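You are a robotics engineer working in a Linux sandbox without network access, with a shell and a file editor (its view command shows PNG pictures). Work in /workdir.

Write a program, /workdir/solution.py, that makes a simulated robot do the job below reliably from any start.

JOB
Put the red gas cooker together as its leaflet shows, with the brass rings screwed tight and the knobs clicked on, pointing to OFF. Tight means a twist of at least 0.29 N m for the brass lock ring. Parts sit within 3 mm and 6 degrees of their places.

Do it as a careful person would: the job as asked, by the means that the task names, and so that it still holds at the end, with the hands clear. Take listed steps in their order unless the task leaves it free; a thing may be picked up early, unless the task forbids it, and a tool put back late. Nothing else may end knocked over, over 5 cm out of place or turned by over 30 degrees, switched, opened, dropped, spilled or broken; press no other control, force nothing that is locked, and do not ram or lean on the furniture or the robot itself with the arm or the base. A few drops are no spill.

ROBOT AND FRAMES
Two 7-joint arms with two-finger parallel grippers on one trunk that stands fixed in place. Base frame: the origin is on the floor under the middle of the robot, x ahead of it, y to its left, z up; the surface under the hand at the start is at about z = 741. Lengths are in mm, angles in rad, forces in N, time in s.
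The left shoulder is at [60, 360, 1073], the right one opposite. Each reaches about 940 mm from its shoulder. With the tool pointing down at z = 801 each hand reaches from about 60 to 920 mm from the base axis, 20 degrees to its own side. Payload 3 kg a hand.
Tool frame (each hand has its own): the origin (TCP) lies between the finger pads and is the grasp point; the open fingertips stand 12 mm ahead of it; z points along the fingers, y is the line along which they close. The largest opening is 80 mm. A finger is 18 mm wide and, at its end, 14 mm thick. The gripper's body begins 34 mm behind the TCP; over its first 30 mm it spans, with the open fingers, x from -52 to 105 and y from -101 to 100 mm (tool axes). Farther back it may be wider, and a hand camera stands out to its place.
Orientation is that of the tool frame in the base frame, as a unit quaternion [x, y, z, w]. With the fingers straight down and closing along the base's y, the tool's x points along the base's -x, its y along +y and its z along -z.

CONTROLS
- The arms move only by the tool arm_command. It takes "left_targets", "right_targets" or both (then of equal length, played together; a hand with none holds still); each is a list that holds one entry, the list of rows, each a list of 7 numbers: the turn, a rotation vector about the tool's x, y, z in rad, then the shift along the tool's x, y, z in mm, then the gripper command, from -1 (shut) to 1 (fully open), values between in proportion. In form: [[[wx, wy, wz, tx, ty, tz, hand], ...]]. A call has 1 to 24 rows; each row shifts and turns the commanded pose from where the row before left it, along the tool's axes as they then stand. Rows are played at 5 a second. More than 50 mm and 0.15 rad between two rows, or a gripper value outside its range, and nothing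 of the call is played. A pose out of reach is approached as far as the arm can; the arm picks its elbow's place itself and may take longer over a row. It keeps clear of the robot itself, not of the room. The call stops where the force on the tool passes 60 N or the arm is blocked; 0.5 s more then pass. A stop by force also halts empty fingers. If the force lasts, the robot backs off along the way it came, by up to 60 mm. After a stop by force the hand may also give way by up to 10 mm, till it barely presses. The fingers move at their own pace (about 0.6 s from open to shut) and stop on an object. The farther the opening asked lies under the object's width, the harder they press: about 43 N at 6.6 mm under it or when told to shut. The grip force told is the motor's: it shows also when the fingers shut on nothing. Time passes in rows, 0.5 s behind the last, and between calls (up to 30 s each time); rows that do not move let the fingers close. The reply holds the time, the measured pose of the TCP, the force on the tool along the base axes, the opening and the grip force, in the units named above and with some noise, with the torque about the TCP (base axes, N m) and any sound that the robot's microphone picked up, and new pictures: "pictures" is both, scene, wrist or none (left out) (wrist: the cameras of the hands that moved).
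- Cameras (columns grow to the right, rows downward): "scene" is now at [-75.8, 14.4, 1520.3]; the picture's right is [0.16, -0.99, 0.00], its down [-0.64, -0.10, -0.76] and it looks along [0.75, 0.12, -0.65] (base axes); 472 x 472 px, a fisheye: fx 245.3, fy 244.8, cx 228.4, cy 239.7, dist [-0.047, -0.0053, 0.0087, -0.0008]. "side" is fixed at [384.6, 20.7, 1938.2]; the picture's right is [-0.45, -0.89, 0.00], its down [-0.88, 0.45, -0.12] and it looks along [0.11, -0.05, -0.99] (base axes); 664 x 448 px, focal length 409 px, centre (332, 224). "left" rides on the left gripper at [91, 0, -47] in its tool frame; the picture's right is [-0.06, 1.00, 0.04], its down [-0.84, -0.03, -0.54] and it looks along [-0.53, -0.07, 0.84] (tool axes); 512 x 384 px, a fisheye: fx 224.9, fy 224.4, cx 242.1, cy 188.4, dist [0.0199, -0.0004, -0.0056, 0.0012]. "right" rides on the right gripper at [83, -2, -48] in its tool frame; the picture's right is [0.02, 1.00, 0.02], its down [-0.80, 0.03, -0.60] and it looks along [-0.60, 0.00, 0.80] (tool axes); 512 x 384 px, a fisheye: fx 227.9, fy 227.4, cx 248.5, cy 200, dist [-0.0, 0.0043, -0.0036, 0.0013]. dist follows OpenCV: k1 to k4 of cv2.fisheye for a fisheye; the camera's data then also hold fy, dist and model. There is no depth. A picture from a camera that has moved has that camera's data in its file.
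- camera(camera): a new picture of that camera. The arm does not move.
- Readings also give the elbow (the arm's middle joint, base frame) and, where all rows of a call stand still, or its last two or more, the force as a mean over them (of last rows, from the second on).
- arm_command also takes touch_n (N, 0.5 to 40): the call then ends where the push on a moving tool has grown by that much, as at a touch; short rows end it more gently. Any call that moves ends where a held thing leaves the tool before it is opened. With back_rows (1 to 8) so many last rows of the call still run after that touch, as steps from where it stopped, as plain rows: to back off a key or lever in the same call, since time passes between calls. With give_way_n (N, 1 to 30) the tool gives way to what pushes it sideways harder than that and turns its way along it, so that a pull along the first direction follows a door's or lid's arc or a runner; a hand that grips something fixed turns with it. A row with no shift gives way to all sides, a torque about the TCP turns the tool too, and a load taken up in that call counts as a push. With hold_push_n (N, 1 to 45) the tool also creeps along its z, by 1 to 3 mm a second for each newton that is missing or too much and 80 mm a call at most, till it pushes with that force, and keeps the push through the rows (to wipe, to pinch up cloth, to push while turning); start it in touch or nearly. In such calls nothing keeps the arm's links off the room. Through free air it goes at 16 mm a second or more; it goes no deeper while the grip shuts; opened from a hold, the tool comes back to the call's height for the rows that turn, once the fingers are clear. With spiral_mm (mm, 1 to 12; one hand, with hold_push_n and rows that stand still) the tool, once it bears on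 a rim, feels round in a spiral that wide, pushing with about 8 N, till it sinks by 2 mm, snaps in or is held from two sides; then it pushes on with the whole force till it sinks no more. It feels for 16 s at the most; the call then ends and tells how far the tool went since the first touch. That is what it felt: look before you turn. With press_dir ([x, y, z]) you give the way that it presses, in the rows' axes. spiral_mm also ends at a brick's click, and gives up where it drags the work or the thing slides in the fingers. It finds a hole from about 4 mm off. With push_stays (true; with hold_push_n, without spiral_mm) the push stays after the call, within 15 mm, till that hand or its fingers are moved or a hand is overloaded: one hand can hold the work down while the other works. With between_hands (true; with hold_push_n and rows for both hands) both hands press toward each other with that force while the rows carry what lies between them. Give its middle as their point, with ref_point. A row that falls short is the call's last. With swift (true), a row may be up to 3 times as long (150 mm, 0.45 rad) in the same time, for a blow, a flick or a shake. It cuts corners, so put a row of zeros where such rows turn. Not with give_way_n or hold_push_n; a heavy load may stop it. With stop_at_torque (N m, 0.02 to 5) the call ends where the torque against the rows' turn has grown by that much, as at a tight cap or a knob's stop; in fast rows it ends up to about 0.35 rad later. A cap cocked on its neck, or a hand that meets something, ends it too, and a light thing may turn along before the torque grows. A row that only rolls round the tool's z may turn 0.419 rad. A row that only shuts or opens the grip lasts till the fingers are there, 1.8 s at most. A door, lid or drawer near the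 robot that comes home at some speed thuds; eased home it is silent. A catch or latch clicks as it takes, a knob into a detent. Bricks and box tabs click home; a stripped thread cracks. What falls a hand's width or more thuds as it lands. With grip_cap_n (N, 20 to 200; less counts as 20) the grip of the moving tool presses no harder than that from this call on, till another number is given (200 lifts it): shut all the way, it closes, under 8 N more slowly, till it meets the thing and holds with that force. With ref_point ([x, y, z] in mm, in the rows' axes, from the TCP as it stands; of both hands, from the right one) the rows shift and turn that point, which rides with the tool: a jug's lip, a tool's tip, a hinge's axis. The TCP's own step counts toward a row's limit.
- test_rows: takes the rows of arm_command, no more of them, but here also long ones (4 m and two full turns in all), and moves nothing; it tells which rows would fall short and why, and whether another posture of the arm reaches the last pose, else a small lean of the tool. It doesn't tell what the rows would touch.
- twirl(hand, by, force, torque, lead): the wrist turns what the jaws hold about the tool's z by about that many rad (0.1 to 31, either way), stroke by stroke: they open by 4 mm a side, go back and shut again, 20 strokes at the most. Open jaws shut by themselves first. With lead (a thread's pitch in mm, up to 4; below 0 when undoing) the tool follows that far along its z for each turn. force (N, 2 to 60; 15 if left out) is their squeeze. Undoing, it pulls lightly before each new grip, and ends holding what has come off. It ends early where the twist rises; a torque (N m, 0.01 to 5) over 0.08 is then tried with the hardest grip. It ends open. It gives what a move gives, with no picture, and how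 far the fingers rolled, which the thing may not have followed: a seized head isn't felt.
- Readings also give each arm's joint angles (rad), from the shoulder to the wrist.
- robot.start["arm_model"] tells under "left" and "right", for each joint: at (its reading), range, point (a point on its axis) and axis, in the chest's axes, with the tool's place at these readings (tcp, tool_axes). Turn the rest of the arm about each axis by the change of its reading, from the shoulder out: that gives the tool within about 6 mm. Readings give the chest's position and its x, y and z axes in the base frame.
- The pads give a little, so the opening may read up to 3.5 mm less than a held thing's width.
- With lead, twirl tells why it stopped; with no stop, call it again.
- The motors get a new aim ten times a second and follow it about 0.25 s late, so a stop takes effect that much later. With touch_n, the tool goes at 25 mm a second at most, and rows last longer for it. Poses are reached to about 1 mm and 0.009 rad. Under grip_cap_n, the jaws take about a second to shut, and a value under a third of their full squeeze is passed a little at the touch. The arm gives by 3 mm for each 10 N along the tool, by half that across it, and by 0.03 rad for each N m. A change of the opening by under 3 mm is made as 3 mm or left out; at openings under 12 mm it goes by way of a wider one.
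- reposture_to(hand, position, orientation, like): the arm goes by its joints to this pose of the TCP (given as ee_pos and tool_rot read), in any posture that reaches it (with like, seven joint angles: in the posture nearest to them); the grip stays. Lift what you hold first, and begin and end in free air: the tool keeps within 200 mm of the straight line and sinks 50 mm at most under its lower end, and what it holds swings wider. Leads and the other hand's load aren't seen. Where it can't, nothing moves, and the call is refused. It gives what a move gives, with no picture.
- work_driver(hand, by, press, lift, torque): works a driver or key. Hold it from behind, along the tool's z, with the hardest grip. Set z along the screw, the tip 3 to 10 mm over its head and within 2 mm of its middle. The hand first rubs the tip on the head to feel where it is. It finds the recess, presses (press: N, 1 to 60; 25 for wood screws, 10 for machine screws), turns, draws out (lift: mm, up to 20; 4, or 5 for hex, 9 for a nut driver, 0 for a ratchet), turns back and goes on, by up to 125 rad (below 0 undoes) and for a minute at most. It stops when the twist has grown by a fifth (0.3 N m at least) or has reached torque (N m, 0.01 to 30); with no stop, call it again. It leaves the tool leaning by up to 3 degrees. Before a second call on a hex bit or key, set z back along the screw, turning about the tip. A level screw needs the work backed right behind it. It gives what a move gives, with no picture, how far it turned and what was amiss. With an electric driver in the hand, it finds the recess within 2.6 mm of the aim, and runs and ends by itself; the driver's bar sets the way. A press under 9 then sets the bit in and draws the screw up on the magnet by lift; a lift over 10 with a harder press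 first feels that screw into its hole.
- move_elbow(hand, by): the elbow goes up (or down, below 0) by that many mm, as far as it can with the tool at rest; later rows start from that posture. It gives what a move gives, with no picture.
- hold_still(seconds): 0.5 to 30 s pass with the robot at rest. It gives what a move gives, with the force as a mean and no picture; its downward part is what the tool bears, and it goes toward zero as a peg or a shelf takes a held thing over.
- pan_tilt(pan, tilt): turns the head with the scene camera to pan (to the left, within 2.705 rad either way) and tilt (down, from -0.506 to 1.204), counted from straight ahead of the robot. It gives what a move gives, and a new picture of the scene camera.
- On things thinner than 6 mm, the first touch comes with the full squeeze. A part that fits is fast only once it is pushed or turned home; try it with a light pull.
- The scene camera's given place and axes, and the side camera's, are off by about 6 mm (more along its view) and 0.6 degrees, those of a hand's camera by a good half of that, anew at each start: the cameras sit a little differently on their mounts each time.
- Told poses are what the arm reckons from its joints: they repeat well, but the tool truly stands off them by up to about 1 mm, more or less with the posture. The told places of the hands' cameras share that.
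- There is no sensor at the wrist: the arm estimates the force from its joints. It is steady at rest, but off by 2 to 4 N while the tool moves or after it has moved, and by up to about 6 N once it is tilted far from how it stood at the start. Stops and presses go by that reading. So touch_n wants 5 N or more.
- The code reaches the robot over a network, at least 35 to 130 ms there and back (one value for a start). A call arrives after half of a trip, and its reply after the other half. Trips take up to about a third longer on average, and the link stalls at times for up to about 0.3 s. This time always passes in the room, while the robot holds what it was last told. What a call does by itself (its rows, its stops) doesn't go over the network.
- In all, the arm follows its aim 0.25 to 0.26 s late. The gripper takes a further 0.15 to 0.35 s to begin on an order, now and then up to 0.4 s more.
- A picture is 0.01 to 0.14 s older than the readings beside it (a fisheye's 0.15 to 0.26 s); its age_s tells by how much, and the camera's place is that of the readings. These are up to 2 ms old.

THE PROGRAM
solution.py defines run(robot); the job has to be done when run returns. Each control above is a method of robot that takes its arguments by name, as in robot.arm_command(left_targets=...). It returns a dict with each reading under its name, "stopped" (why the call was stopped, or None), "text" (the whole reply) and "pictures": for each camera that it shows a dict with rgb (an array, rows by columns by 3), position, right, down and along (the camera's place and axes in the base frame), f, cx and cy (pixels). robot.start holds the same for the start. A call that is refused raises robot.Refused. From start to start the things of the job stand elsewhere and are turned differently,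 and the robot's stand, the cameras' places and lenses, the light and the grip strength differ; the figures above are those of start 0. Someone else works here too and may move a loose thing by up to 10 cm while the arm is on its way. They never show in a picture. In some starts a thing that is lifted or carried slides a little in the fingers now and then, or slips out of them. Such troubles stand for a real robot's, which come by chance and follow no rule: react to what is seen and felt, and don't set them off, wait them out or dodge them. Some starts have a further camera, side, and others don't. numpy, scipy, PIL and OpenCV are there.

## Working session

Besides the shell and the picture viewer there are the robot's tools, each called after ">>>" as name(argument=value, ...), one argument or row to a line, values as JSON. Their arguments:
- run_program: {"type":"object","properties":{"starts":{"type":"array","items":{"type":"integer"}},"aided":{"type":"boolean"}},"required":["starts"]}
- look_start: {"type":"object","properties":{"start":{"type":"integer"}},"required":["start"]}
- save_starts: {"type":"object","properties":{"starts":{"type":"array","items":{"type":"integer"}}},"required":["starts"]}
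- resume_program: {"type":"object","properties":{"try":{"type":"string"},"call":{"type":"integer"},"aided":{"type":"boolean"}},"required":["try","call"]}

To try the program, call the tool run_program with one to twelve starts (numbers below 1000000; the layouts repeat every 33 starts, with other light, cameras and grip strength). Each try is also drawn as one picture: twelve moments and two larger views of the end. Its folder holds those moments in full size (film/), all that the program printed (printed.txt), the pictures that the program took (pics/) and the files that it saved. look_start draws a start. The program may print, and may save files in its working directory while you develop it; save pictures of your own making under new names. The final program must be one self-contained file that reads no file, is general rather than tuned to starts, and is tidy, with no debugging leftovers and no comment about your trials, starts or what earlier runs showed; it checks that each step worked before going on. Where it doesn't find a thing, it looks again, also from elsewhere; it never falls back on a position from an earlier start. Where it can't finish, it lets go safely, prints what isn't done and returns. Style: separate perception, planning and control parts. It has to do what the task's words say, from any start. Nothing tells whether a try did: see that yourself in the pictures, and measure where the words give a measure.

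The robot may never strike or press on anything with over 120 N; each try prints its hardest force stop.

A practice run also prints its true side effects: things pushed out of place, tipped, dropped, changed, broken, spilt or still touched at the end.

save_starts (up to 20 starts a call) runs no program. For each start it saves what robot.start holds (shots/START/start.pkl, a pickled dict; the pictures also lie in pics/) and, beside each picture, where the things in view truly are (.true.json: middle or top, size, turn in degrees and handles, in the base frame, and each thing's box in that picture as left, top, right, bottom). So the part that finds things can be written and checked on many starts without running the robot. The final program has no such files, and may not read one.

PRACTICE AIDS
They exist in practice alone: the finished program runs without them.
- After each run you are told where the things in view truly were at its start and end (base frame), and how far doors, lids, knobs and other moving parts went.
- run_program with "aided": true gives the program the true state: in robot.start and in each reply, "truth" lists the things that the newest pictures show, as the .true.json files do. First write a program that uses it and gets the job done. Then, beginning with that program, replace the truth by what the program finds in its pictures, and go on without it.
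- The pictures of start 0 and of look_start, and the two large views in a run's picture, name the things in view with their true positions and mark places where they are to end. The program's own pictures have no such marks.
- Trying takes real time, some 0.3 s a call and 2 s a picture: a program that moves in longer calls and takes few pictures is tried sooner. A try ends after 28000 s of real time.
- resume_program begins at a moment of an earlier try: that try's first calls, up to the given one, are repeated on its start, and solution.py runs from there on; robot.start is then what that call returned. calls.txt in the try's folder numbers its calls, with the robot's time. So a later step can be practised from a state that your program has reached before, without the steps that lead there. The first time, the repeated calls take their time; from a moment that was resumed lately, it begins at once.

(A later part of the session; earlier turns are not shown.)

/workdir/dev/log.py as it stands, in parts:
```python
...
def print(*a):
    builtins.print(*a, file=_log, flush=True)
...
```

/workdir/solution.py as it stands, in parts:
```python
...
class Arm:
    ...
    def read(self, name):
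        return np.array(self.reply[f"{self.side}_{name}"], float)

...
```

View /tmp/leaf.png

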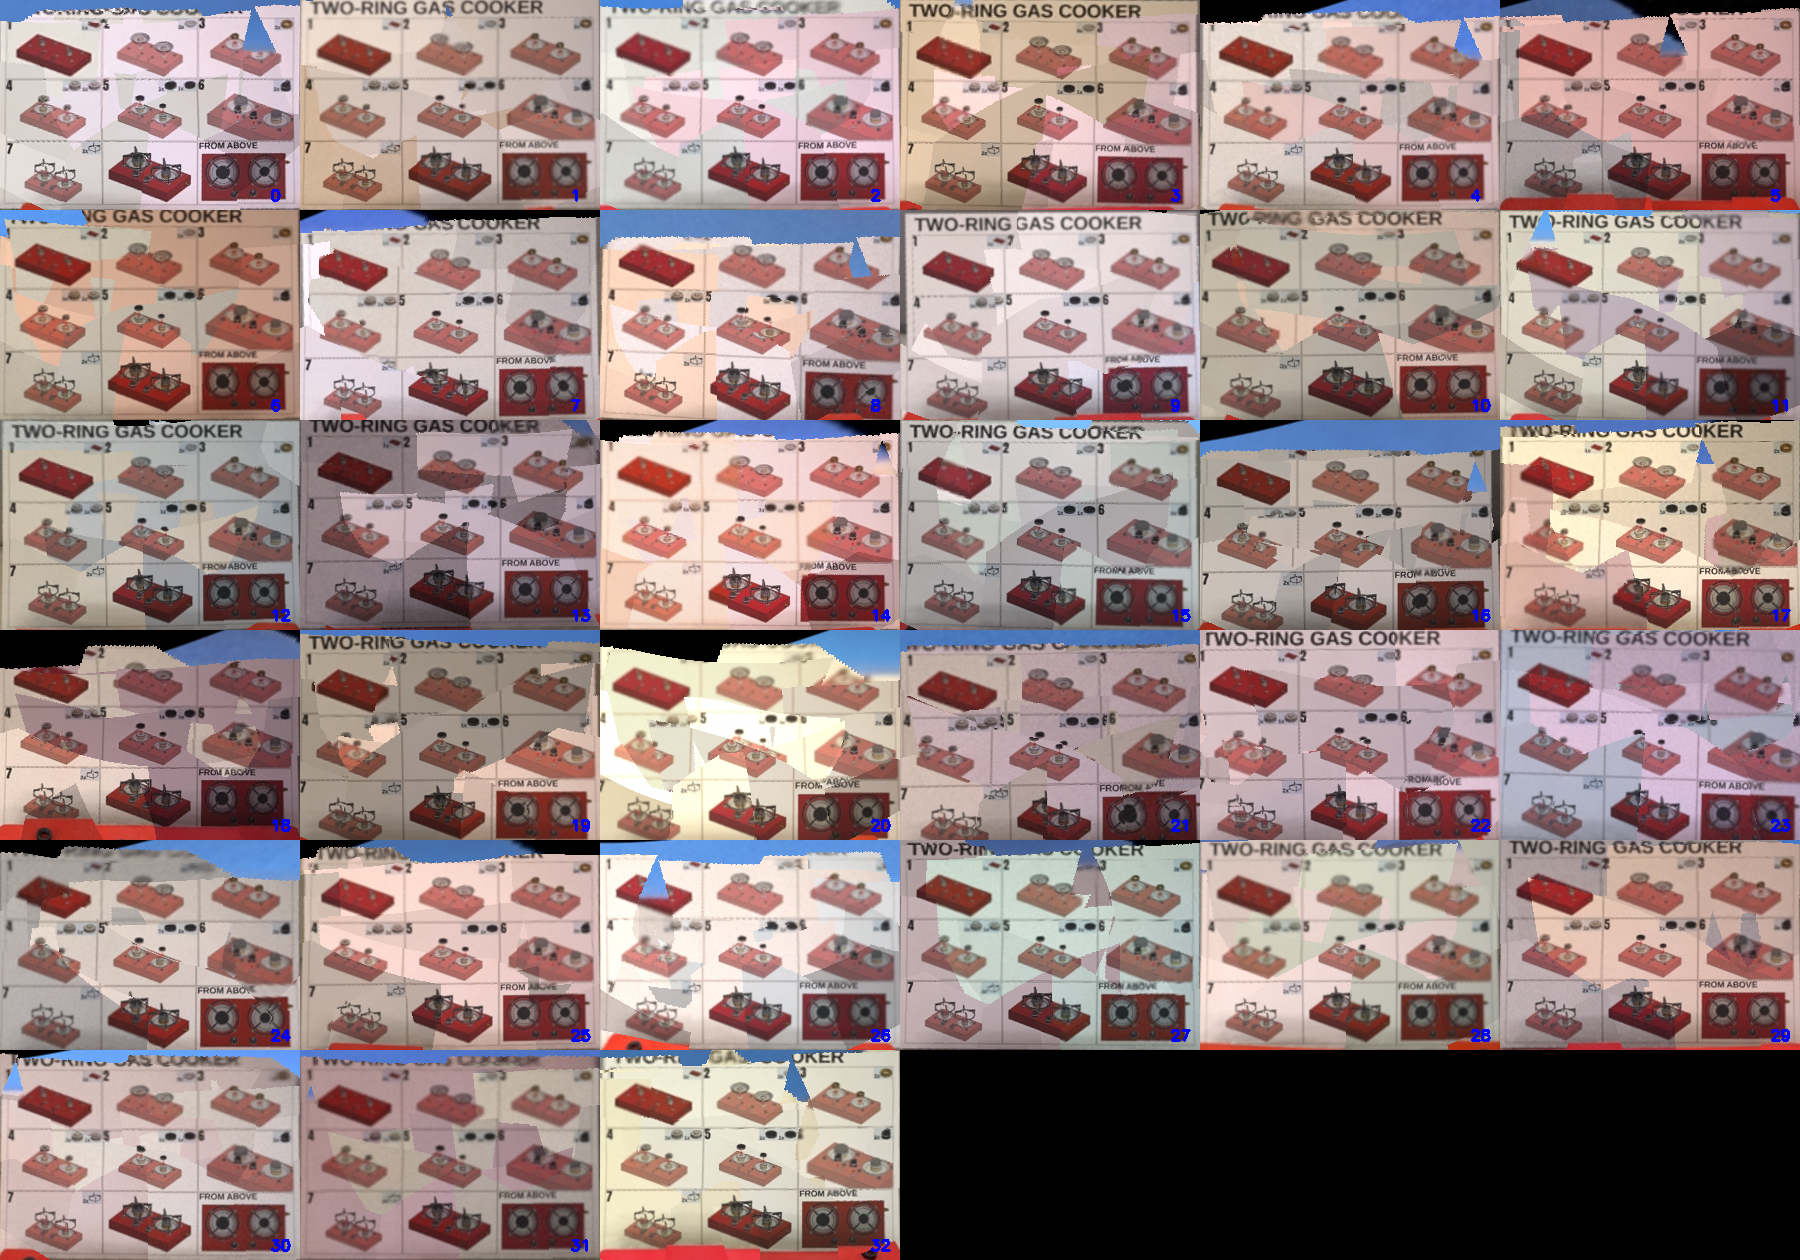

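>>> run_program(
  starts=[147,148,149,150,151,152,153,154,155,159],
)

```text
start 147: the program ran to its end; ended at 876 s after 475 calls; force stops 0; side effects: none; picture: runs/035_start147/film.png
truly, at the start (base frame, mm): gas cooker middle [765.0, 67.0, 791.0], turned -86.0 degrees; drip bowl middle [406.0, 309.0, 752.0], turned -102.0 degrees; large flame spreader middle [605.0, 171.0, 757.0], turned -35.0 degrees; large burner cover middle [507.0, 62.0, 751.0], turned 101.0 degrees; round pot stand middle [830.0, 382.0, 779.0], turned -77.0 degrees; drip bowl middle [611.0, -253.0, 752.0], turned 102.0 degrees; small flame spreader middle [579.0, 252.0, 757.0], turned 57.0 degrees; small burner cover middle [569.0, -89.0, 751.0], turned -91.0 degrees; round pot stand middle [829.0, -267.0, 779.0], turned 171.0 degrees; brass lock ring middle [609.0, 23.0, 752.0], turned -8.0 degrees; cooker knob middle [645.0, 388.0, 759.0], turned -137.0 degrees; brass lock ring middle [445.0, -92.0, 752.0], turned -164.0 degrees; cooker knob middle [482.0, -163.0, 759.0], turned -172.0 degrees; wooden crank grip middle [494.0, 533.0, 766.0], turned 116.0 degrees; thumb nut middle [657.0, 554.0, 753.0], turned 91.0 degrees; brass dome middle [556.0, 562.0, 754.0], turned 54.0 degrees
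truly, at the end (base frame, mm): gas cooker middle [765.0, 68.0, 791.0], turned -86.0 degrees; drip bowl middle [792.0, -15.0, 812.0], turned 124.0 degrees; large flame spreader middle [779.0, 177.0, 840.0], turned -41.0 degrees; large burner cover middle [778.0, 176.0, 852.0], turned -35.0 degrees; round pot stand middle [779.0, 177.0, 839.0], turned -86.0 degrees; drip bowl middle [779.0, 178.0, 812.0], turned -103.0 degrees; small flame spreader middle [793.0, -16.0, 840.0], turned 11.0 degrees; small burner cover middle [793.0, -17.0, 852.0], turned -97.0 degrees; round pot stand middle [791.0, -16.0, 839.0], turned -176.0 degrees; brass lock ring middle [792.0, -16.0, 816.0], turned -153.0 degrees; cooker knob middle [682.0, 117.0, 823.0], turned -86.0 degrees; brass lock ring middle [779.0, 177.0, 816.0], turned 59.0 degrees; cooker knob middle [688.0, 31.0, 823.0], turned -86.0 degrees; wooden crank grip middle [494.0, 533.0, 766.0], turned 116.0 degrees; thumb nut middle [657.0, 554.0, 753.0], turned 91.0 degrees; mill crank middle [731.0, 562.0, 757.0], turned -78.0 degrees
The cooker is put together.

start 148: the program ran to its end; ended at 820 s after 435 calls; force stops 0; side effects: none; picture: runs/035_start148/film.png
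truly, at the start (base frame, mm): gas cooker middle [752.0, -55.0, 789.0], turned -90.0 degrees; drip bowl middle [622.0, 299.0, 751.0], turned -76.0 degrees; large flame spreader middle [422.0, -120.0, 756.0], turned -2.0 degrees; large burner cover middle [587.0, -14.0, 750.0], turned 86.0 degrees; round pot stand middle [840.0, 278.0, 777.0], turned -168.0 degrees; drip bowl middle [561.0, -382.0, 751.0], turned 97.0 degrees; small flame spreader middle [499.0, -11.0, 756.0], turned -98.0 degrees; small burner cover middle [561.0, -98.0, 750.0], turned 101.0 degrees; round pot stand middle [781.0, -381.0, 777.0], turned -86.0 degrees; brass lock ring middle [431.0, -264.0, 751.0], turned -5.0 degrees; cooker knob middle [416.0, 32.0, 758.0], turned 49.0 degrees; brass lock ring middle [561.0, -275.0, 751.0], turned 5.0 degrees; cooker knob middle [593.0, 98.0, 758.0], turned 170.0 degrees; brass dome middle [614.0, 400.0, 752.0], turned 62.0 degrees; thumb nut middle [688.0, 403.0, 751.0], turned 52.0 degrees; wooden crank grip middle [532.0, 417.0, 763.0], turned 86.0 degrees
truly, at the end (base frame, mm): gas cooker middle [751.0, -55.0, 789.0], turned -90.0 degrees; drip bowl middle [773.0, -140.0, 810.0], turned 146.0 degrees; large flame spreader middle [772.0, 50.0, 837.0], turned 128.0 degrees; large burner cover middle [772.0, 51.0, 849.0], turned 86.0 degrees; round pot stand middle [771.0, 50.0, 836.0], turned -180.0 degrees; drip bowl middle [771.0, 49.0, 810.0], turned -118.0 degrees; small flame spreader middle [774.0, -140.0, 837.0], turned 42.0 degrees; small burner cover middle [774.0, -139.0, 849.0], turned 112.0 degrees; round pot stand middle [773.0, -139.0, 836.0], turned 1.0 degrees; brass lock ring middle [772.0, 50.0, 813.0], turned -58.0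 degrees; cooker knob middle [674.0, -88.0, 820.0], turned -90.0 degrees; brass lock ring middle [773.0, -139.0, 813.0], turned -56.0 degrees; cooker knob middle [673.0, -3.0, 820.0], turned -89.0 degrees; wooden crank grip middle [532.0, 417.0, 763.0], turned 86.0 degrees; brass dome middle [614.0, 400.0, 752.0], turned 62.0 degrees; nylon spacer middle [631.0, 547.0, 753.0], turned -65.0 degrees
The cooker is put together.

start 149: the program ran to its end; ended at 811 s after 420 calls; force stops 0; side effects: none; picture: runs/035_start149/film.png
truly, at the start (base frame, mm): gas cooker middle [758.0, -154.0, 789.0], turned -96.0 degrees; drip bowl middle [707.0, 197.0, 752.0], turned 109.0 degrees; large flame spreader middle [380.0, -91.0, 757.0], turned 106.0 degrees; large burner cover middle [547.0, 80.0, 751.0], turned -3.0 degrees; round pot stand middle [885.0, 185.0, 777.0], turned -107.0 degrees; drip bowl middle [528.0, -442.0, 752.0], turned -82.0 degrees; small flame spreader middle [533.0, -94.0, 757.0], turned 165.0 degrees; small burner cover middle [624.0, -83.0, 751.0], turned 83.0 degrees; round pot stand middle [723.0, -474.0, 777.0], turned 122.0 degrees; brass lock ring middle [563.0, -34.0, 752.0], turned -41.0 degrees; cooker knob middle [480.0, 14.0, 759.0], turned -31.0 degrees; brass lock ring middle [487.0, -201.0, 752.0], turned -151.0 degrees; cooker knob middle [556.0, -286.0, 759.0], turned 58.0 degrees
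truly, at the end (base frame, mm): gas cooker middle [760.0, -156.0, 789.0], turned -96.0 degrees; drip bowl middle [773.0, -238.0, 810.0], turned 154.0 degrees; large flame spreader middle [791.0, -56.0, 836.0], turned -145.0 degrees; large burner cover middle [791.0, -55.0, 848.0], turned -19.0 degrees; round pot stand middle [790.0, -55.0, 835.0], turned -96.0 degrees; drip bowl middle [790.0, -55.0, 810.0], turned 64.0 degrees; small flame spreader middle [773.0, -239.0, 836.0], turned -61.0 degrees; small burner cover middle [773.0, -239.0, 848.0], turned 88.0 degrees; round pot stand middle [773.0, -238.0, 835.0], turned 174.0 degrees; brass lock ring middle [791.0, -56.0, 813.0], turned -99.0 degrees; cooker knob middle [682.0, -179.0, 820.0], turned -96.0 degrees; brass lock ring middle [773.0, -239.0, 813.0], turned 112.0 degrees; cooker knob middle [690.0, -97.0, 820.0], turned -95.0 degrees; wooden crank grip middle [601.0, 447.0, 765.0], turned 43.0 degrees; brass dome middle [615.0, 342.0, 754.0], turned 136.0 degrees; spice catcher middle [605.0, 658.0, 764.0], turned -40.0 degrees
The cooker is put together.

start 150: the program ran to its end; ended at 957 s after 550 calls; force stops 0; side effects: none; picture: runs/035_start150/film.png
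truly, at the start (base frame, mm): gas cooker middle [832.0, -79.0, 792.0], turned -96.0 degrees; drip bowl middle [655.0, 296.0, 754.0], turned 102.0 degrees; large flame spreader middle [636.0, -90.0, 759.0], turned 95.0 degrees; large burner cover middle [684.0, 115.0, 753.0], turned -147.0 degrees; round pot stand middle [846.0, 224.0, 780.0], turned -22.0 degrees; drip bowl middle [585.0, -355.0, 754.0], turned -147.0 degrees; small flame spreader middle [590.0, 106.0, 759.0], turned 78.0 degrees; small burner cover middle [480.0, -119.0, 753.0], turned -126.0 degrees; round pot stand middle [798.0, -393.0, 780.0], turned -93.0 degrees; brass lock ring middle [626.0, 186.0, 754.0], turned 155.0 degrees; cooker knob middle [681.0, 0.0, 761.0], turned -54.0 degrees; brass lock ring middle [561.0, -71.0, 754.0], turned -9.0 degrees; cooker knob middle [676.0, -204.0, 761.0], turned 90.0 degrees; wooden crank grip middle [632.0, 425.0, 766.0], turned 75.0 degrees; brass dome middle [702.0, 388.0, 755.0], turned 46.0 degrees
truly, at the end (base frame, mm): gas cooker middle [842.0, -87.0, 792.0], turned -98.0 degrees; drip bowl middle [877.0, 14.0, 813.0], turned -25.0 degrees; large flame spreader middle [877.0, 14.0, 840.0], turned 98.0 degrees; large burner cover middle [877.0, 13.0, 853.0], turned -174.0 degrees; round pot stand middle [877.0, 15.0, 839.0], turned -7.0 degrees; drip bowl middle [851.0, -174.0, 813.0], turned 3.0 degrees; small flame spreader middle [852.0, -174.0, 840.0], turned 41.0 degrees; small burner cover middle [852.0, -175.0, 853.0], turned -4.0 degrees; round pot stand middle [851.0, -175.0, 839.0], turned -8.0 degrees; brass lock ring middle [877.0, 14.0, 817.0], turned 91.0 degrees; cooker knob middle [771.0, -25.0, 824.0], turned -98.0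 degrees; brass lock ring middle [852.0, -174.0, 817.0], turned -66.0 degrees; cooker knob middle [760.0, -109.0, 824.0], turned -97.0 degrees; wooden crank grip middle [632.0, 425.0, 766.0], turned 75.0 degrees; brass dome middle [702.0, 388.0, 755.0], turned 46.0 degrees; nylon spacer middle [719.0, 517.0, 756.0], turned -72.0 degrees
Trouble: the large flame spreader is not where it was.
The cooker is put together.

start 151: the program ran to its end; ended at 1050 s after 558 calls; force stops 0; side effects: none; picture: runs/035_start151/film.png
truly, at the start (base frame, mm): gas cooker middle [808.0, 120.0, 776.0], turned -85.0 degrees; drip bowl middle [728.0, 502.0, 741.0], turned 66.0 degrees; large flame spreader middle [460.0, -10.0, 745.0], turned 156.0 degrees; large burner cover middle [597.0, 153.0, 740.0], turned -28.0 degrees; round pot stand middle [933.0, 426.0, 765.0], turned 29.0 degrees; drip bowl middle [706.0, -168.0, 741.0], turned 98.0 degrees; small flame spreader middle [661.0, 140.0, 745.0], turned -95.0 degrees; small burner cover middle [495.0, 283.0, 740.0], turned -66.0 degrees; round pot stand middle [860.0, -210.0, 765.0], turned -95.0 degrees; brass lock ring middle [591.0, 321.0, 741.0], turned -63.0 degrees; cooker knob middle [564.0, 28.0, 747.0], turned 13.0 degrees; brass lock ring middle [537.0, -118.0, 741.0], turned -151.0 degrees; cooker knob middle [479.0, 86.0, 747.0], turned 137.0 degrees; wooden crank grip middle [506.0, 583.0, 755.0], turned 87.0 degrees; brass dome middle [581.0, 559.0, 743.0], turned 125.0 degrees; thumb nut middle [651.0, 593.0, 742.0], turned 130.0 degrees
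truly, at the end (base frame, mm): gas cooker middle [808.0, 120.0, 776.0], turned -85.0 degrees; drip bowl middle [818.0, 216.0, 795.0], turned 28.0 degrees; large flame spreader middle [818.0, 217.0, 819.0], turned -19.0 degrees; large burner cover middle [818.0, 217.0, 830.0], turned -163.0 degrees; round pot stand middle [818.0, 216.0, 818.0], turned 5.0 degrees; drip bowl middle [833.0, 45.0, 795.0], turned 83.0 degrees; small flame spreader middle [834.0, 46.0, 819.0], turned -130.0 degrees; small burner cover middle [834.0, 46.0, 830.0], turned 109.0 degrees; round pot stand middle [833.0, 45.0, 818.0], turned -85.0 degrees; brass lock ring middle [833.0, 45.0, 798.0], turned -60.0 degrees; cooker knob middle [740.0, 85.0, 804.0], turned -85.0 degrees; brass lock ring middle [818.0, 217.0, 798.0], turned 82.0 degrees; cooker knob middle [733.0, 161.0, 804.0], turned -85.0 degrees; wooden crank grip middle [506.0, 583.0, 755.0], turned 87.0 degrees; nylon spacer middle [559.0, 684.0, 744.0], turned -108.0 degrees; thumb nut middle [651.0, 593.0, 742.0], turned 130.0 degrees
Trouble: the lock ring is not where it was.
The cooker is put together.

start 152: the program ran to its end; ended at 912 s after 471 calls; force stops 0; side effects: none; picture: runs/035_start152/film.png
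truly, at the start (base frame, mm): gas cooker middle [775.0, 20.0, 787.0], turned -91.0 degrees; drip bowl middle [501.0, 383.0, 753.0], turned -170.0 degrees; large flame spreader middle [610.0, 10.0, 757.0], turned -178.0 degrees; large burner cover middle [580.0, 230.0, 752.0], turned 150.0 degrees; round pot stand middle [845.0, 338.0, 776.0], turned 23.0 degrees; drip bowl middle [547.0, -259.0, 753.0], turned 79.0 degrees; small flame spreader middle [585.0, -79.0, 757.0], turned 175.0 degrees; small burner cover middle [539.0, -21.0, 752.0], turned 12.0 degrees; round pot stand middle [751.0, -255.0, 776.0], turned -178.0 degrees; brass lock ring middle [437.0, 7.0, 753.0], turned 14.0 degrees; cooker knob middle [609.0, 79.0, 759.0], turned -120.0 degrees; brass lock ring middle [430.0, 81.0, 753.0], turned 66.0 degrees; cooker knob middle [724.0, 313.0, 759.0], turned -161.0 degrees; brass dome middle [658.0, 449.0, 755.0], turned 60.0 degrees; wooden crank grip middle [583.0, 564.0, 766.0], turned 123.0 degrees
truly, at the end (base frame, mm): gas cooker middle [777.0, 20.0, 787.0], turned -91.0 degrees; drip bowl middle [796.0, -57.0, 807.0], turned 9.0 degrees; large flame spreader middle [797.0, 117.0, 831.0], turned 171.0 degrees; large burner cover middle [797.0, 117.0, 843.0], turned 0.0 degrees; round pot stand middle [797.0, 117.0, 830.0], turned 0.0 degrees; drip bowl middle [797.0, 116.0, 807.0], turned -151.0 degrees; small flame spreader middle [795.0, -56.0, 831.0], turned 4.0 degrees; small burner cover middle [795.0, -57.0, 843.0], turned 152.0 degrees; round pot stand middle [796.0, -57.0, 830.0], turned -91.0 degrees; brass lock ring middle [797.0, 117.0, 810.0], turned -97.0 degrees; cooker knob middle [706.0, 69.0, 816.0], turned -90.0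 degrees; brass lock ring middle [795.0, -57.0, 810.0], turned -26.0 degrees; cooker knob middle [705.0, -8.0, 816.0], turned -91.0 degrees; wooden crank grip middle [583.0, 564.0, 766.0], turned 123.0 degrees; brass dome middle [658.0, 449.0, 755.0], turned 60.0 degrees; nylon spacer middle [656.0, 557.0, 756.0], turned -132.0 degrees
Trouble: the knob is not where it was.
The cooker is put together.

start 153: the program ran to its end; ended at 1062 s after 563 calls; force stops 0; side effects: none; picture: runs/035_start153/film.png
truly, at the start (base frame, mm): gas cooker middle [792.0, -33.0, 789.0], turned -91.0 degrees; drip bowl middle [585.0, 351.0, 750.0], turned -74.0 degrees; large flame spreader middle [619.0, -162.0, 755.0], turned 142.0 degrees; large burner cover middle [741.0, 285.0, 749.0], turned 95.0 degrees; round pot stand middle [897.0, 304.0, 776.0], turned -79.0 degrees; drip bowl middle [676.0, -321.0, 750.0], turned 67.0 degrees; small flame spreader middle [570.0, 1.0, 755.0], turned -18.0 degrees; small burner cover middle [399.0, 98.0, 749.0], turned -15.0 degrees; round pot stand middle [844.0, -338.0, 776.0], turned -84.0 degrees; brass lock ring middle [646.0, 19.0, 750.0], turned -113.0 degrees; cooker knob middle [641.0, -85.0, 757.0], turned 162.0 degrees; brass lock ring middle [525.0, -64.0, 750.0], turned -45.0 degrees; cooker knob middle [597.0, 104.0, 757.0], turned 108.0 degrees; wooden crank grip middle [545.0, 502.0, 761.0], turned 108.0 degrees; brass dome middle [696.0, 436.0, 751.0], turned 45.0 degrees; thumb nut middle [733.0, 478.0, 750.0], turned 102.0 degrees
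truly, at the end (base frame, mm): gas cooker middle [792.0, -34.0, 789.0], turned -91.0 degrees; drip bowl middle [812.0, -120.0, 810.0], turned 152.0 degrees; large flame spreader middle [816.0, 72.0, 837.0], turned 170.0 degrees; large burner cover middle [816.0, 73.0, 850.0], turned 93.0 degrees; round pot stand middle [816.0, 74.0, 836.0], turned -91.0 degrees; drip bowl middle [817.0, 72.0, 810.0], turned 105.0 degrees; small flame spreader middle [812.0, -119.0, 837.0], turned -19.0 degrees; small burner cover middle [813.0, -120.0, 850.0], turned -15.0 degrees; round pot stand middle [812.0, -120.0, 836.0], turned -91.0 degrees; brass lock ring middle [816.0, 73.0, 813.0], turned -29.0 degrees; cooker knob middle [713.0, -64.0, 820.0], turned -91.0 degrees; brass lock ring middle [812.0, -120.0, 813.0], turned 175.0 degrees; cooker knob middle [714.0, 22.0, 820.0], turned -91.0 degrees; wooden crank grip middle [545.0, 502.0, 761.0], turned 108.0 degrees; nylon spacer middle [659.0, 589.0, 752.0], turned -142.0 degrees; brass dome middle [696.0, 436.0, 751.0], turned 45.0 degrees
Trouble: a part slipped out of the right hand.
Trouble: a part slipped out of the right hand.
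The cooker is put together.

start 154: the program ran to its end; ended at 1006 s after 563 calls; force stops 0; side effects: none; picture: runs/035_start154/film.png
truly, at the start (base frame, mm): gas cooker middle [796.0, 71.0, 782.0], turned -96.0 degrees; drip bowl middle [607.0, 370.0, 748.0], turned -83.0 degrees; large flame spreader middle [507.0, 233.0, 752.0], turned 82.0 degrees; large burner cover middle [599.0, -67.0, 747.0], turned 147.0 degrees; round pot stand middle [846.0, 367.0, 772.0], turned -111.0 degrees; drip bowl middle [569.0, -229.0, 748.0], turned 6.0 degrees; small flame spreader middle [448.0, 132.0, 752.0], turned 19.0 degrees; small burner cover middle [606.0, 44.0, 747.0], turned 93.0 degrees; round pot stand middle [764.0, -254.0, 772.0], turned -28.0 degrees; brass lock ring middle [622.0, 115.0, 748.0], turned -64.0 degrees; cooker knob middle [549.0, 96.0, 754.0], turned -110.0 degrees; brass lock ring middle [566.0, 210.0, 748.0], turned 173.0 degrees; cooker knob middle [434.0, 60.0, 754.0], turned -145.0 degrees; brass dome middle [707.0, 502.0, 750.0], turned 98.0 degrees; wooden crank grip middle [661.0, 568.0, 761.0], turned 127.0 degrees; thumb nut middle [775.0, 509.0, 749.0], turned 113.0 degrees
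truly, at the end (base frame, mm): gas cooker middle [793.0, 70.0, 782.0], turned -96.0 degrees; drip bowl middle [822.0, 163.0, 802.0], turned 51.0 degrees; large flame spreader middle [822.0, 163.0, 826.0], turned -54.0 degrees; large burner cover middle [822.0, 163.0, 837.0], turned 161.0 degrees; round pot stand middle [822.0, 164.0, 825.0], turned -96.0 degrees; drip bowl middle [805.0, -8.0, 802.0], turned 137.0 degrees; small flame spreader middle [805.0, -7.0, 826.0], turned 13.0 degrees; small burner cover middle [805.0, -7.0, 837.0], turned 107.0 degrees; round pot stand middle [805.0, -7.0, 825.0], turned -6.0 degrees; brass lock ring middle [805.0, -8.0, 804.0], turned -150.0 degrees; cooker knob middle [720.0, 49.0, 811.0], turned -96.0 degrees; brass lock ring middle [822.0, 163.0, 804.0], turned -58.0 degrees; cooker knob middle [728.0, 125.0, 811.0], turned -96.0 degrees; wooden crank grip middle [661.0, 568.0, 761.0], turned 127.0 degrees; nylon spacer middle [650.0, 651.0, 751.0], turned -107.0 degrees; brass dome middle [707.0, 502.0, 750.0], turned 98.0 degrees
Trouble: a part slipped out of the right hand.
Trouble: a part slipped out of the right hand.
The cooker is put together.

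start 155: the program ran to its end; ended at 946 s after 502 calls; force stops 0; side effects: none; picture: runs/035_start155/film.png
truly, at the start (base frame, mm): gas cooker middle [776.0, -57.0, 776.0], turned -85.0 degrees; drip bowl middle [491.0, 164.0, 738.0], turned 64.0 degrees; large flame spreader middle [537.0, -163.0, 743.0], turned 84.0 degrees; large burner cover middle [607.0, -102.0, 737.0], turned 102.0 degrees; round pot stand middle [842.0, 257.0, 764.0], turned -80.0 degrees; drip bowl middle [572.0, -432.0, 738.0], turned 127.0 degrees; small flame spreader middle [555.0, -240.0, 743.0], turned -160.0 degrees; small burner cover middle [474.0, -71.0, 737.0], turned 52.0 degrees; round pot stand middle [834.0, -372.0, 764.0], turned -90.0 degrees; brass lock ring middle [513.0, -7.0, 738.0], turned 158.0 degrees; cooker knob middle [674.0, 198.0, 745.0], turned -110.0 degrees; brass lock ring middle [635.0, -236.0, 738.0], turned -149.0 degrees; cooker knob middle [661.0, 274.0, 745.0], turned 111.0 degrees; thumb nut middle [683.0, 387.0, 738.0], turned 62.0 degrees; brass dome middle [591.0, 430.0, 739.0], turned 77.0 degrees; thumb nut middle [705.0, 480.0, 738.0], turned 97.0 degrees
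truly, at the end (base frame, mm): gas cooker middle [773.0, -55.0, 776.0], turned -85.0 degrees; drip bowl middle [802.0, -137.0, 798.0], turned -79.0 degrees; large flame spreader middle [787.0, 52.0, 825.0], turned -119.0 degrees; large burner cover middle [787.0, 52.0, 837.0], turned 109.0 degrees; round pot stand middle [786.0, 53.0, 824.0], turned -85.0 degrees; drip bowl middle [786.0, 53.0, 798.0], turned -77.0 degrees; small flame spreader middle [801.0, -137.0, 825.0], turned -5.0 degrees; small burner cover middle [800.0, -137.0, 837.0], turned -173.0 degrees; round pot stand middle [801.0, -137.0, 824.0], turned -86.0 degrees; brass lock ring middle [786.0, 53.0, 801.0], turned -19.0 degrees; cooker knob middle [691.0, -8.0, 808.0], turned -85.0 degrees; brass lock ring middle [801.0, -137.0, 801.0], turned 147.0 degrees; cooker knob middle [698.0, -92.0, 808.0], turned -85.0 degrees; wooden crank grip middle [510.0, 504.0, 750.0], turned 39.0 degrees; nylon spacer middle [574.0, 537.0, 740.0], turned -97.0 degrees; brass dome middle [591.0, 430.0, 739.0], turned 77.0 degrees
Trouble: a part slipped out of the left hand.
Trouble: a part slipped out of the left hand.
The cooker is put together.

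start 159: the program ran to its end; ended at 853 s after 462 calls; force stops 0; side effects: none; picture: runs/035_start159/film.png
truly, at the start (base frame, mm): gas cooker middle [724.0, -180.0, 774.0], turned -96.0 degrees; drip bowl middle [510.0, 195.0, 738.0], turned -159.0 degrees; large flame spreader middle [669.0, 85.0, 742.0], turned 79.0 degrees; large burner cover middle [613.0, -486.0, 737.0], turned 128.0 degrees; round pot stand middle [783.0, 149.0, 763.0], turned -81.0 degrees; drip bowl middle [442.0, -433.0, 738.0], turned -134.0 degrees; small flame spreader middle [530.0, -276.0, 742.0], turned 48.0 degrees; small burner cover middle [514.0, 55.0, 737.0], turned -153.0 degrees; round pot stand middle [788.0, -502.0, 763.0], turned -23.0 degrees; brass lock ring middle [509.0, -146.0, 738.0], turned 81.0 degrees; cooker knob middle [546.0, -80.0, 744.0], turned 108.0 degrees; brass lock ring middle [379.0, -130.0, 738.0], turned -118.0 degrees; cooker knob middle [399.0, -223.0, 744.0], turned -46.0 degrees
truly, at the end (base frame, mm): gas cooker middle [724.0, -180.0, 774.0], turned -96.0 degrees; drip bowl middle [756.0, -81.0, 795.0], turned 73.0 degrees; large flame spreader middle [756.0, -82.0, 821.0], turned 112.0 degrees; large burner cover middle [756.0, -82.0, 832.0], turned -168.0 degrees; round pot stand middle [755.0, -81.0, 820.0], turned -97.0 degrees; drip bowl middle [735.0, -264.0, 795.0], turned 100.0 degrees; small flame spreader middle [735.0, -264.0, 821.0], turned 42.0 degrees; small burner cover middle [736.0, -263.0, 832.0], turned -169.0 degrees; round pot stand middle [736.0, -264.0, 820.0], turned -6.0 degrees; brass lock ring middle [735.0, -263.0, 798.0], turned 24.0 degrees; cooker knob middle [645.0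, -202.0, 805.0], turned -96.0 degrees; brass lock ring middle [755.0, -81.0, 798.0], turned -64.0 degrees; cooker knob middle [655.0, -121.0, 805.0], turned -97.0 degrees; wooden crank grip middle [575.0, 429.0, 750.0], turned 51.0 degrees; nylon spacer middle [627.0, 409.0, 740.0], turned -55.0 degrees; spice catcher middle [632.0, 663.0, 749.0], turned -95.0 degrees
Trouble: the lock ring is not where it was.
The cooker is put together.
```

```bash
cd /workdir && md5sum solution.py && python -c "import ast;ast.parse(open('solution.py').read());print('parses')" && cat /tmp/chk.py; ls; ls -d */ | head -50
```

```text
16eb65ebe20fdef3bcfb724258ae6dda  solution.py
parses
import numpy as np
# cooker x y z yaw | bowl ring spreader cover stand(+yaw) knob(+yaw), left then right
D={
135:"765 102 776 -81|771 200 795,770 200 798,770 199 820,770 199 831,769 200 819 -82,688 139 805 -82|796 29 795,796 29 798,796 30 820,796 31 831,796 29 819 99,700 63 805 -82",
136:"764 -66 787 -101|802 25 807,802 26 810,801 26 832,802 26 843,802 25 831 169,703 -4 816 -101|767 -146 807,768 -146 810,768 -146 832,768 -146 843,767 -146 831 -102,687 -80 816 -102",
137:"755 -199 791 -97|788 -96 812,789 -96 815,789 -96 839,788 -96 851,788 -95 838 83,684 -137 823 -97|767 -285 812,766 -285 815,766 -284 839,766 -285 851,767 -285 838 -6,674 -221 823 -97",
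138:"750 27 777 -83|758 135 798,758 135 802,757 135 826,757 135 838,758 134 825 -173,665 70 809 -83|783 -54 798,783 -55 802,783 -54 826,783 -54 838,783 -54 825 97,676 -15 809 -83",
139:"825 -210 784 -96|855 -113 804,856 -113 807,856 -114 829,856 -113 840,856 -114 828 -96,758 -152 813 -96|836 -291 804,836 -291 807,836 -290 829,836 -290 840,836 -290 828 84,749 -231 813 -96",
140:"772 -23 793 -88|790 78 813,789 79 817,789 79 839,789 79 851,789 79 838 -178,695 25 823 -88|796 -105 813,796 -104 817,796 -104 839,796 -105 851,795 -105 838 -178,698 -57 823 -88",
141:"772 153 783 -83|780 250 802,780 250 805,779 251 826,779 252 837,780 250 825 7,696 192 811 -83|800 78 802,800 79 805,800 79 826,801 78 837,800 79 825 -83,704 116 811 -83",
142:"799 39 778 -89|817 136 797,816 137 800,817 138 822,816 138 833,817 136 821 -89,726 86 807 -89|821 -37 797,820 -38 800,820 -38 822,820 -39 833,820 -38 821 -88,728 9 807 -89",
143:"749 62 774 -86|761 158 793,761 158 795,761 158 817,761 157 828,762 158 816 -86,675 104 802 -86|773 -13 793,773 -13 795,773 -13 817,774 -14 828,773 -12 816 -86,680 29 802 -86",
144:"783 -54 792 -96|813 43 811,813 43 814,813 43 837,812 42 848,813 44 836 -6,715 3 821 -96|793 -136 811,794 -135 814,795 -135 837,794 -135 848,793 -136 836 -6,706 -76 821 -96",
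145:"764 -56 787 -93|788 39 806,788 39 809,788 39 830,789 39 841,789 39 829 -93,695 -4 815 -93|778 -133 806,779 -134 809,779 -133 830,779 -133 841,779 -134 829 88,691 -81 815 -94",
146:"747 -17 789 -88|766 88 810,765 88 813,765 87 837,765 87 849,766 88 836 -88,669 33 820 -88|771 -100 810,770 -99 813,771 -99 837,771 -99 849,770 -99 836 -88,671 -50 820 -88"}
for s,l in D.items():
    c,L,R=l.split('|'); c=np.array(c.split(),float); P=[np.array(p.split(),float) for p in (L+','+R).split(',')]
    a=np.radians(c[3]+90); Rm=np.array([[np.cos(a),-np.sin(a),0],[np.sin(a),np.cos(a),0],[0,0,1]])
    X=(np.array([p[:3] for p in P])-c[:3])@Rm
    N=np.array([r for g in (1,-1) for r in [(20,90*g+10.5,z) for z in (20,23,46,57,45)]+[(-74,40*g+10.5,30)]])
    k=(X*N).sum()/(N*N).sum(); E=X-k*N
    yaw=[abs((p[3]-c[3]+m/2)%m-m/2) for p,m in ((P[4],90),(P[5],360),(P[10],90),(P[11],360))]
    print(s,'size %.3f'%k,'worst offset %.1f mm'%np.linalg.norm(E,axis=1).max(),'height %.1f'%abs(E[:,2]).max(),'turn',max(yaw))
camlib.py
dev
pics
runs
shots
show.py
sol.py
solution.py
src
src_023
src_024
src_025
src_027
src_031
start0
summ.py
v
dev/
pics/
runs/
shots/
src/
src_023/
src_024/
src_025/
src_027/
src_031/
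start0/
v/
```

```bash
cd /workdir && ls runs | tail -15; for d in $(ls -d runs/035* | head -2); do echo == $d; ls $d | head -30; done
```

```text
034_start142
034_start143
034_start144
034_start145
034_start146
035_start147
035_start148
035_start149
035_start150
035_start151
035_start152
035_start153
035_start154
035_start155
035_start159
== runs/035_start147
calls.txt
film
film.png
pics
printed.txt
solution.py
== runs/035_start148
calls.txt
film
film.png
pics
printed.txt
solution.py
```

```bash
cd /workdir && for d in runs/034_* runs/035_*; do echo "$d $(md5sum < $d/solution.py | cut -c1-8) | $(tail -1 $d/printed.txt)"; done; echo; cat runs/035_start155/printed.txt | tail -40
```

```text
runs/034_start135 16eb65eb | The cooker is put together.
runs/034_start136 16eb65eb | The cooker is put together.
runs/034_start137 16eb65eb | The cooker is put together.
runs/034_start138 16eb65eb | The cooker is put together.
runs/034_start139 16eb65eb | The cooker is put together.
runs/034_start140 16eb65eb | The cooker is put together.
runs/034_start141 16eb65eb | The cooker is put together.
runs/034_start142 16eb65eb | The cooker is put together.
runs/034_start143 16eb65eb | The cooker is put together.
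runs/034_start144 16eb65eb | The cooker is put together.
runs/034_start145 16eb65eb | The cooker is put together.
runs/034_start146 16eb65eb | The cooker is put together.
runs/035_start147 16eb65eb | The cooker is put together.
runs/035_start148 16eb65eb | The cooker is put together.
runs/035_start149 16eb65eb | The cooker is put together.
runs/035_start150 16eb65eb | The cooker is put together.
runs/035_start151 16eb65eb | The cooker is put together.
runs/035_start152 16eb65eb | The cooker is put together.
runs/035_start153 16eb65eb | The cooker is put together.
runs/035_start154 16eb65eb | The cooker is put together.
runs/035_start155 16eb65eb | The cooker is put together.
runs/035_start159 16eb65eb | The cooker is put together.

Trouble: a part slipped out of the left hand.
Trouble: a part slipped out of the left hand.
The cooker is put together.
```

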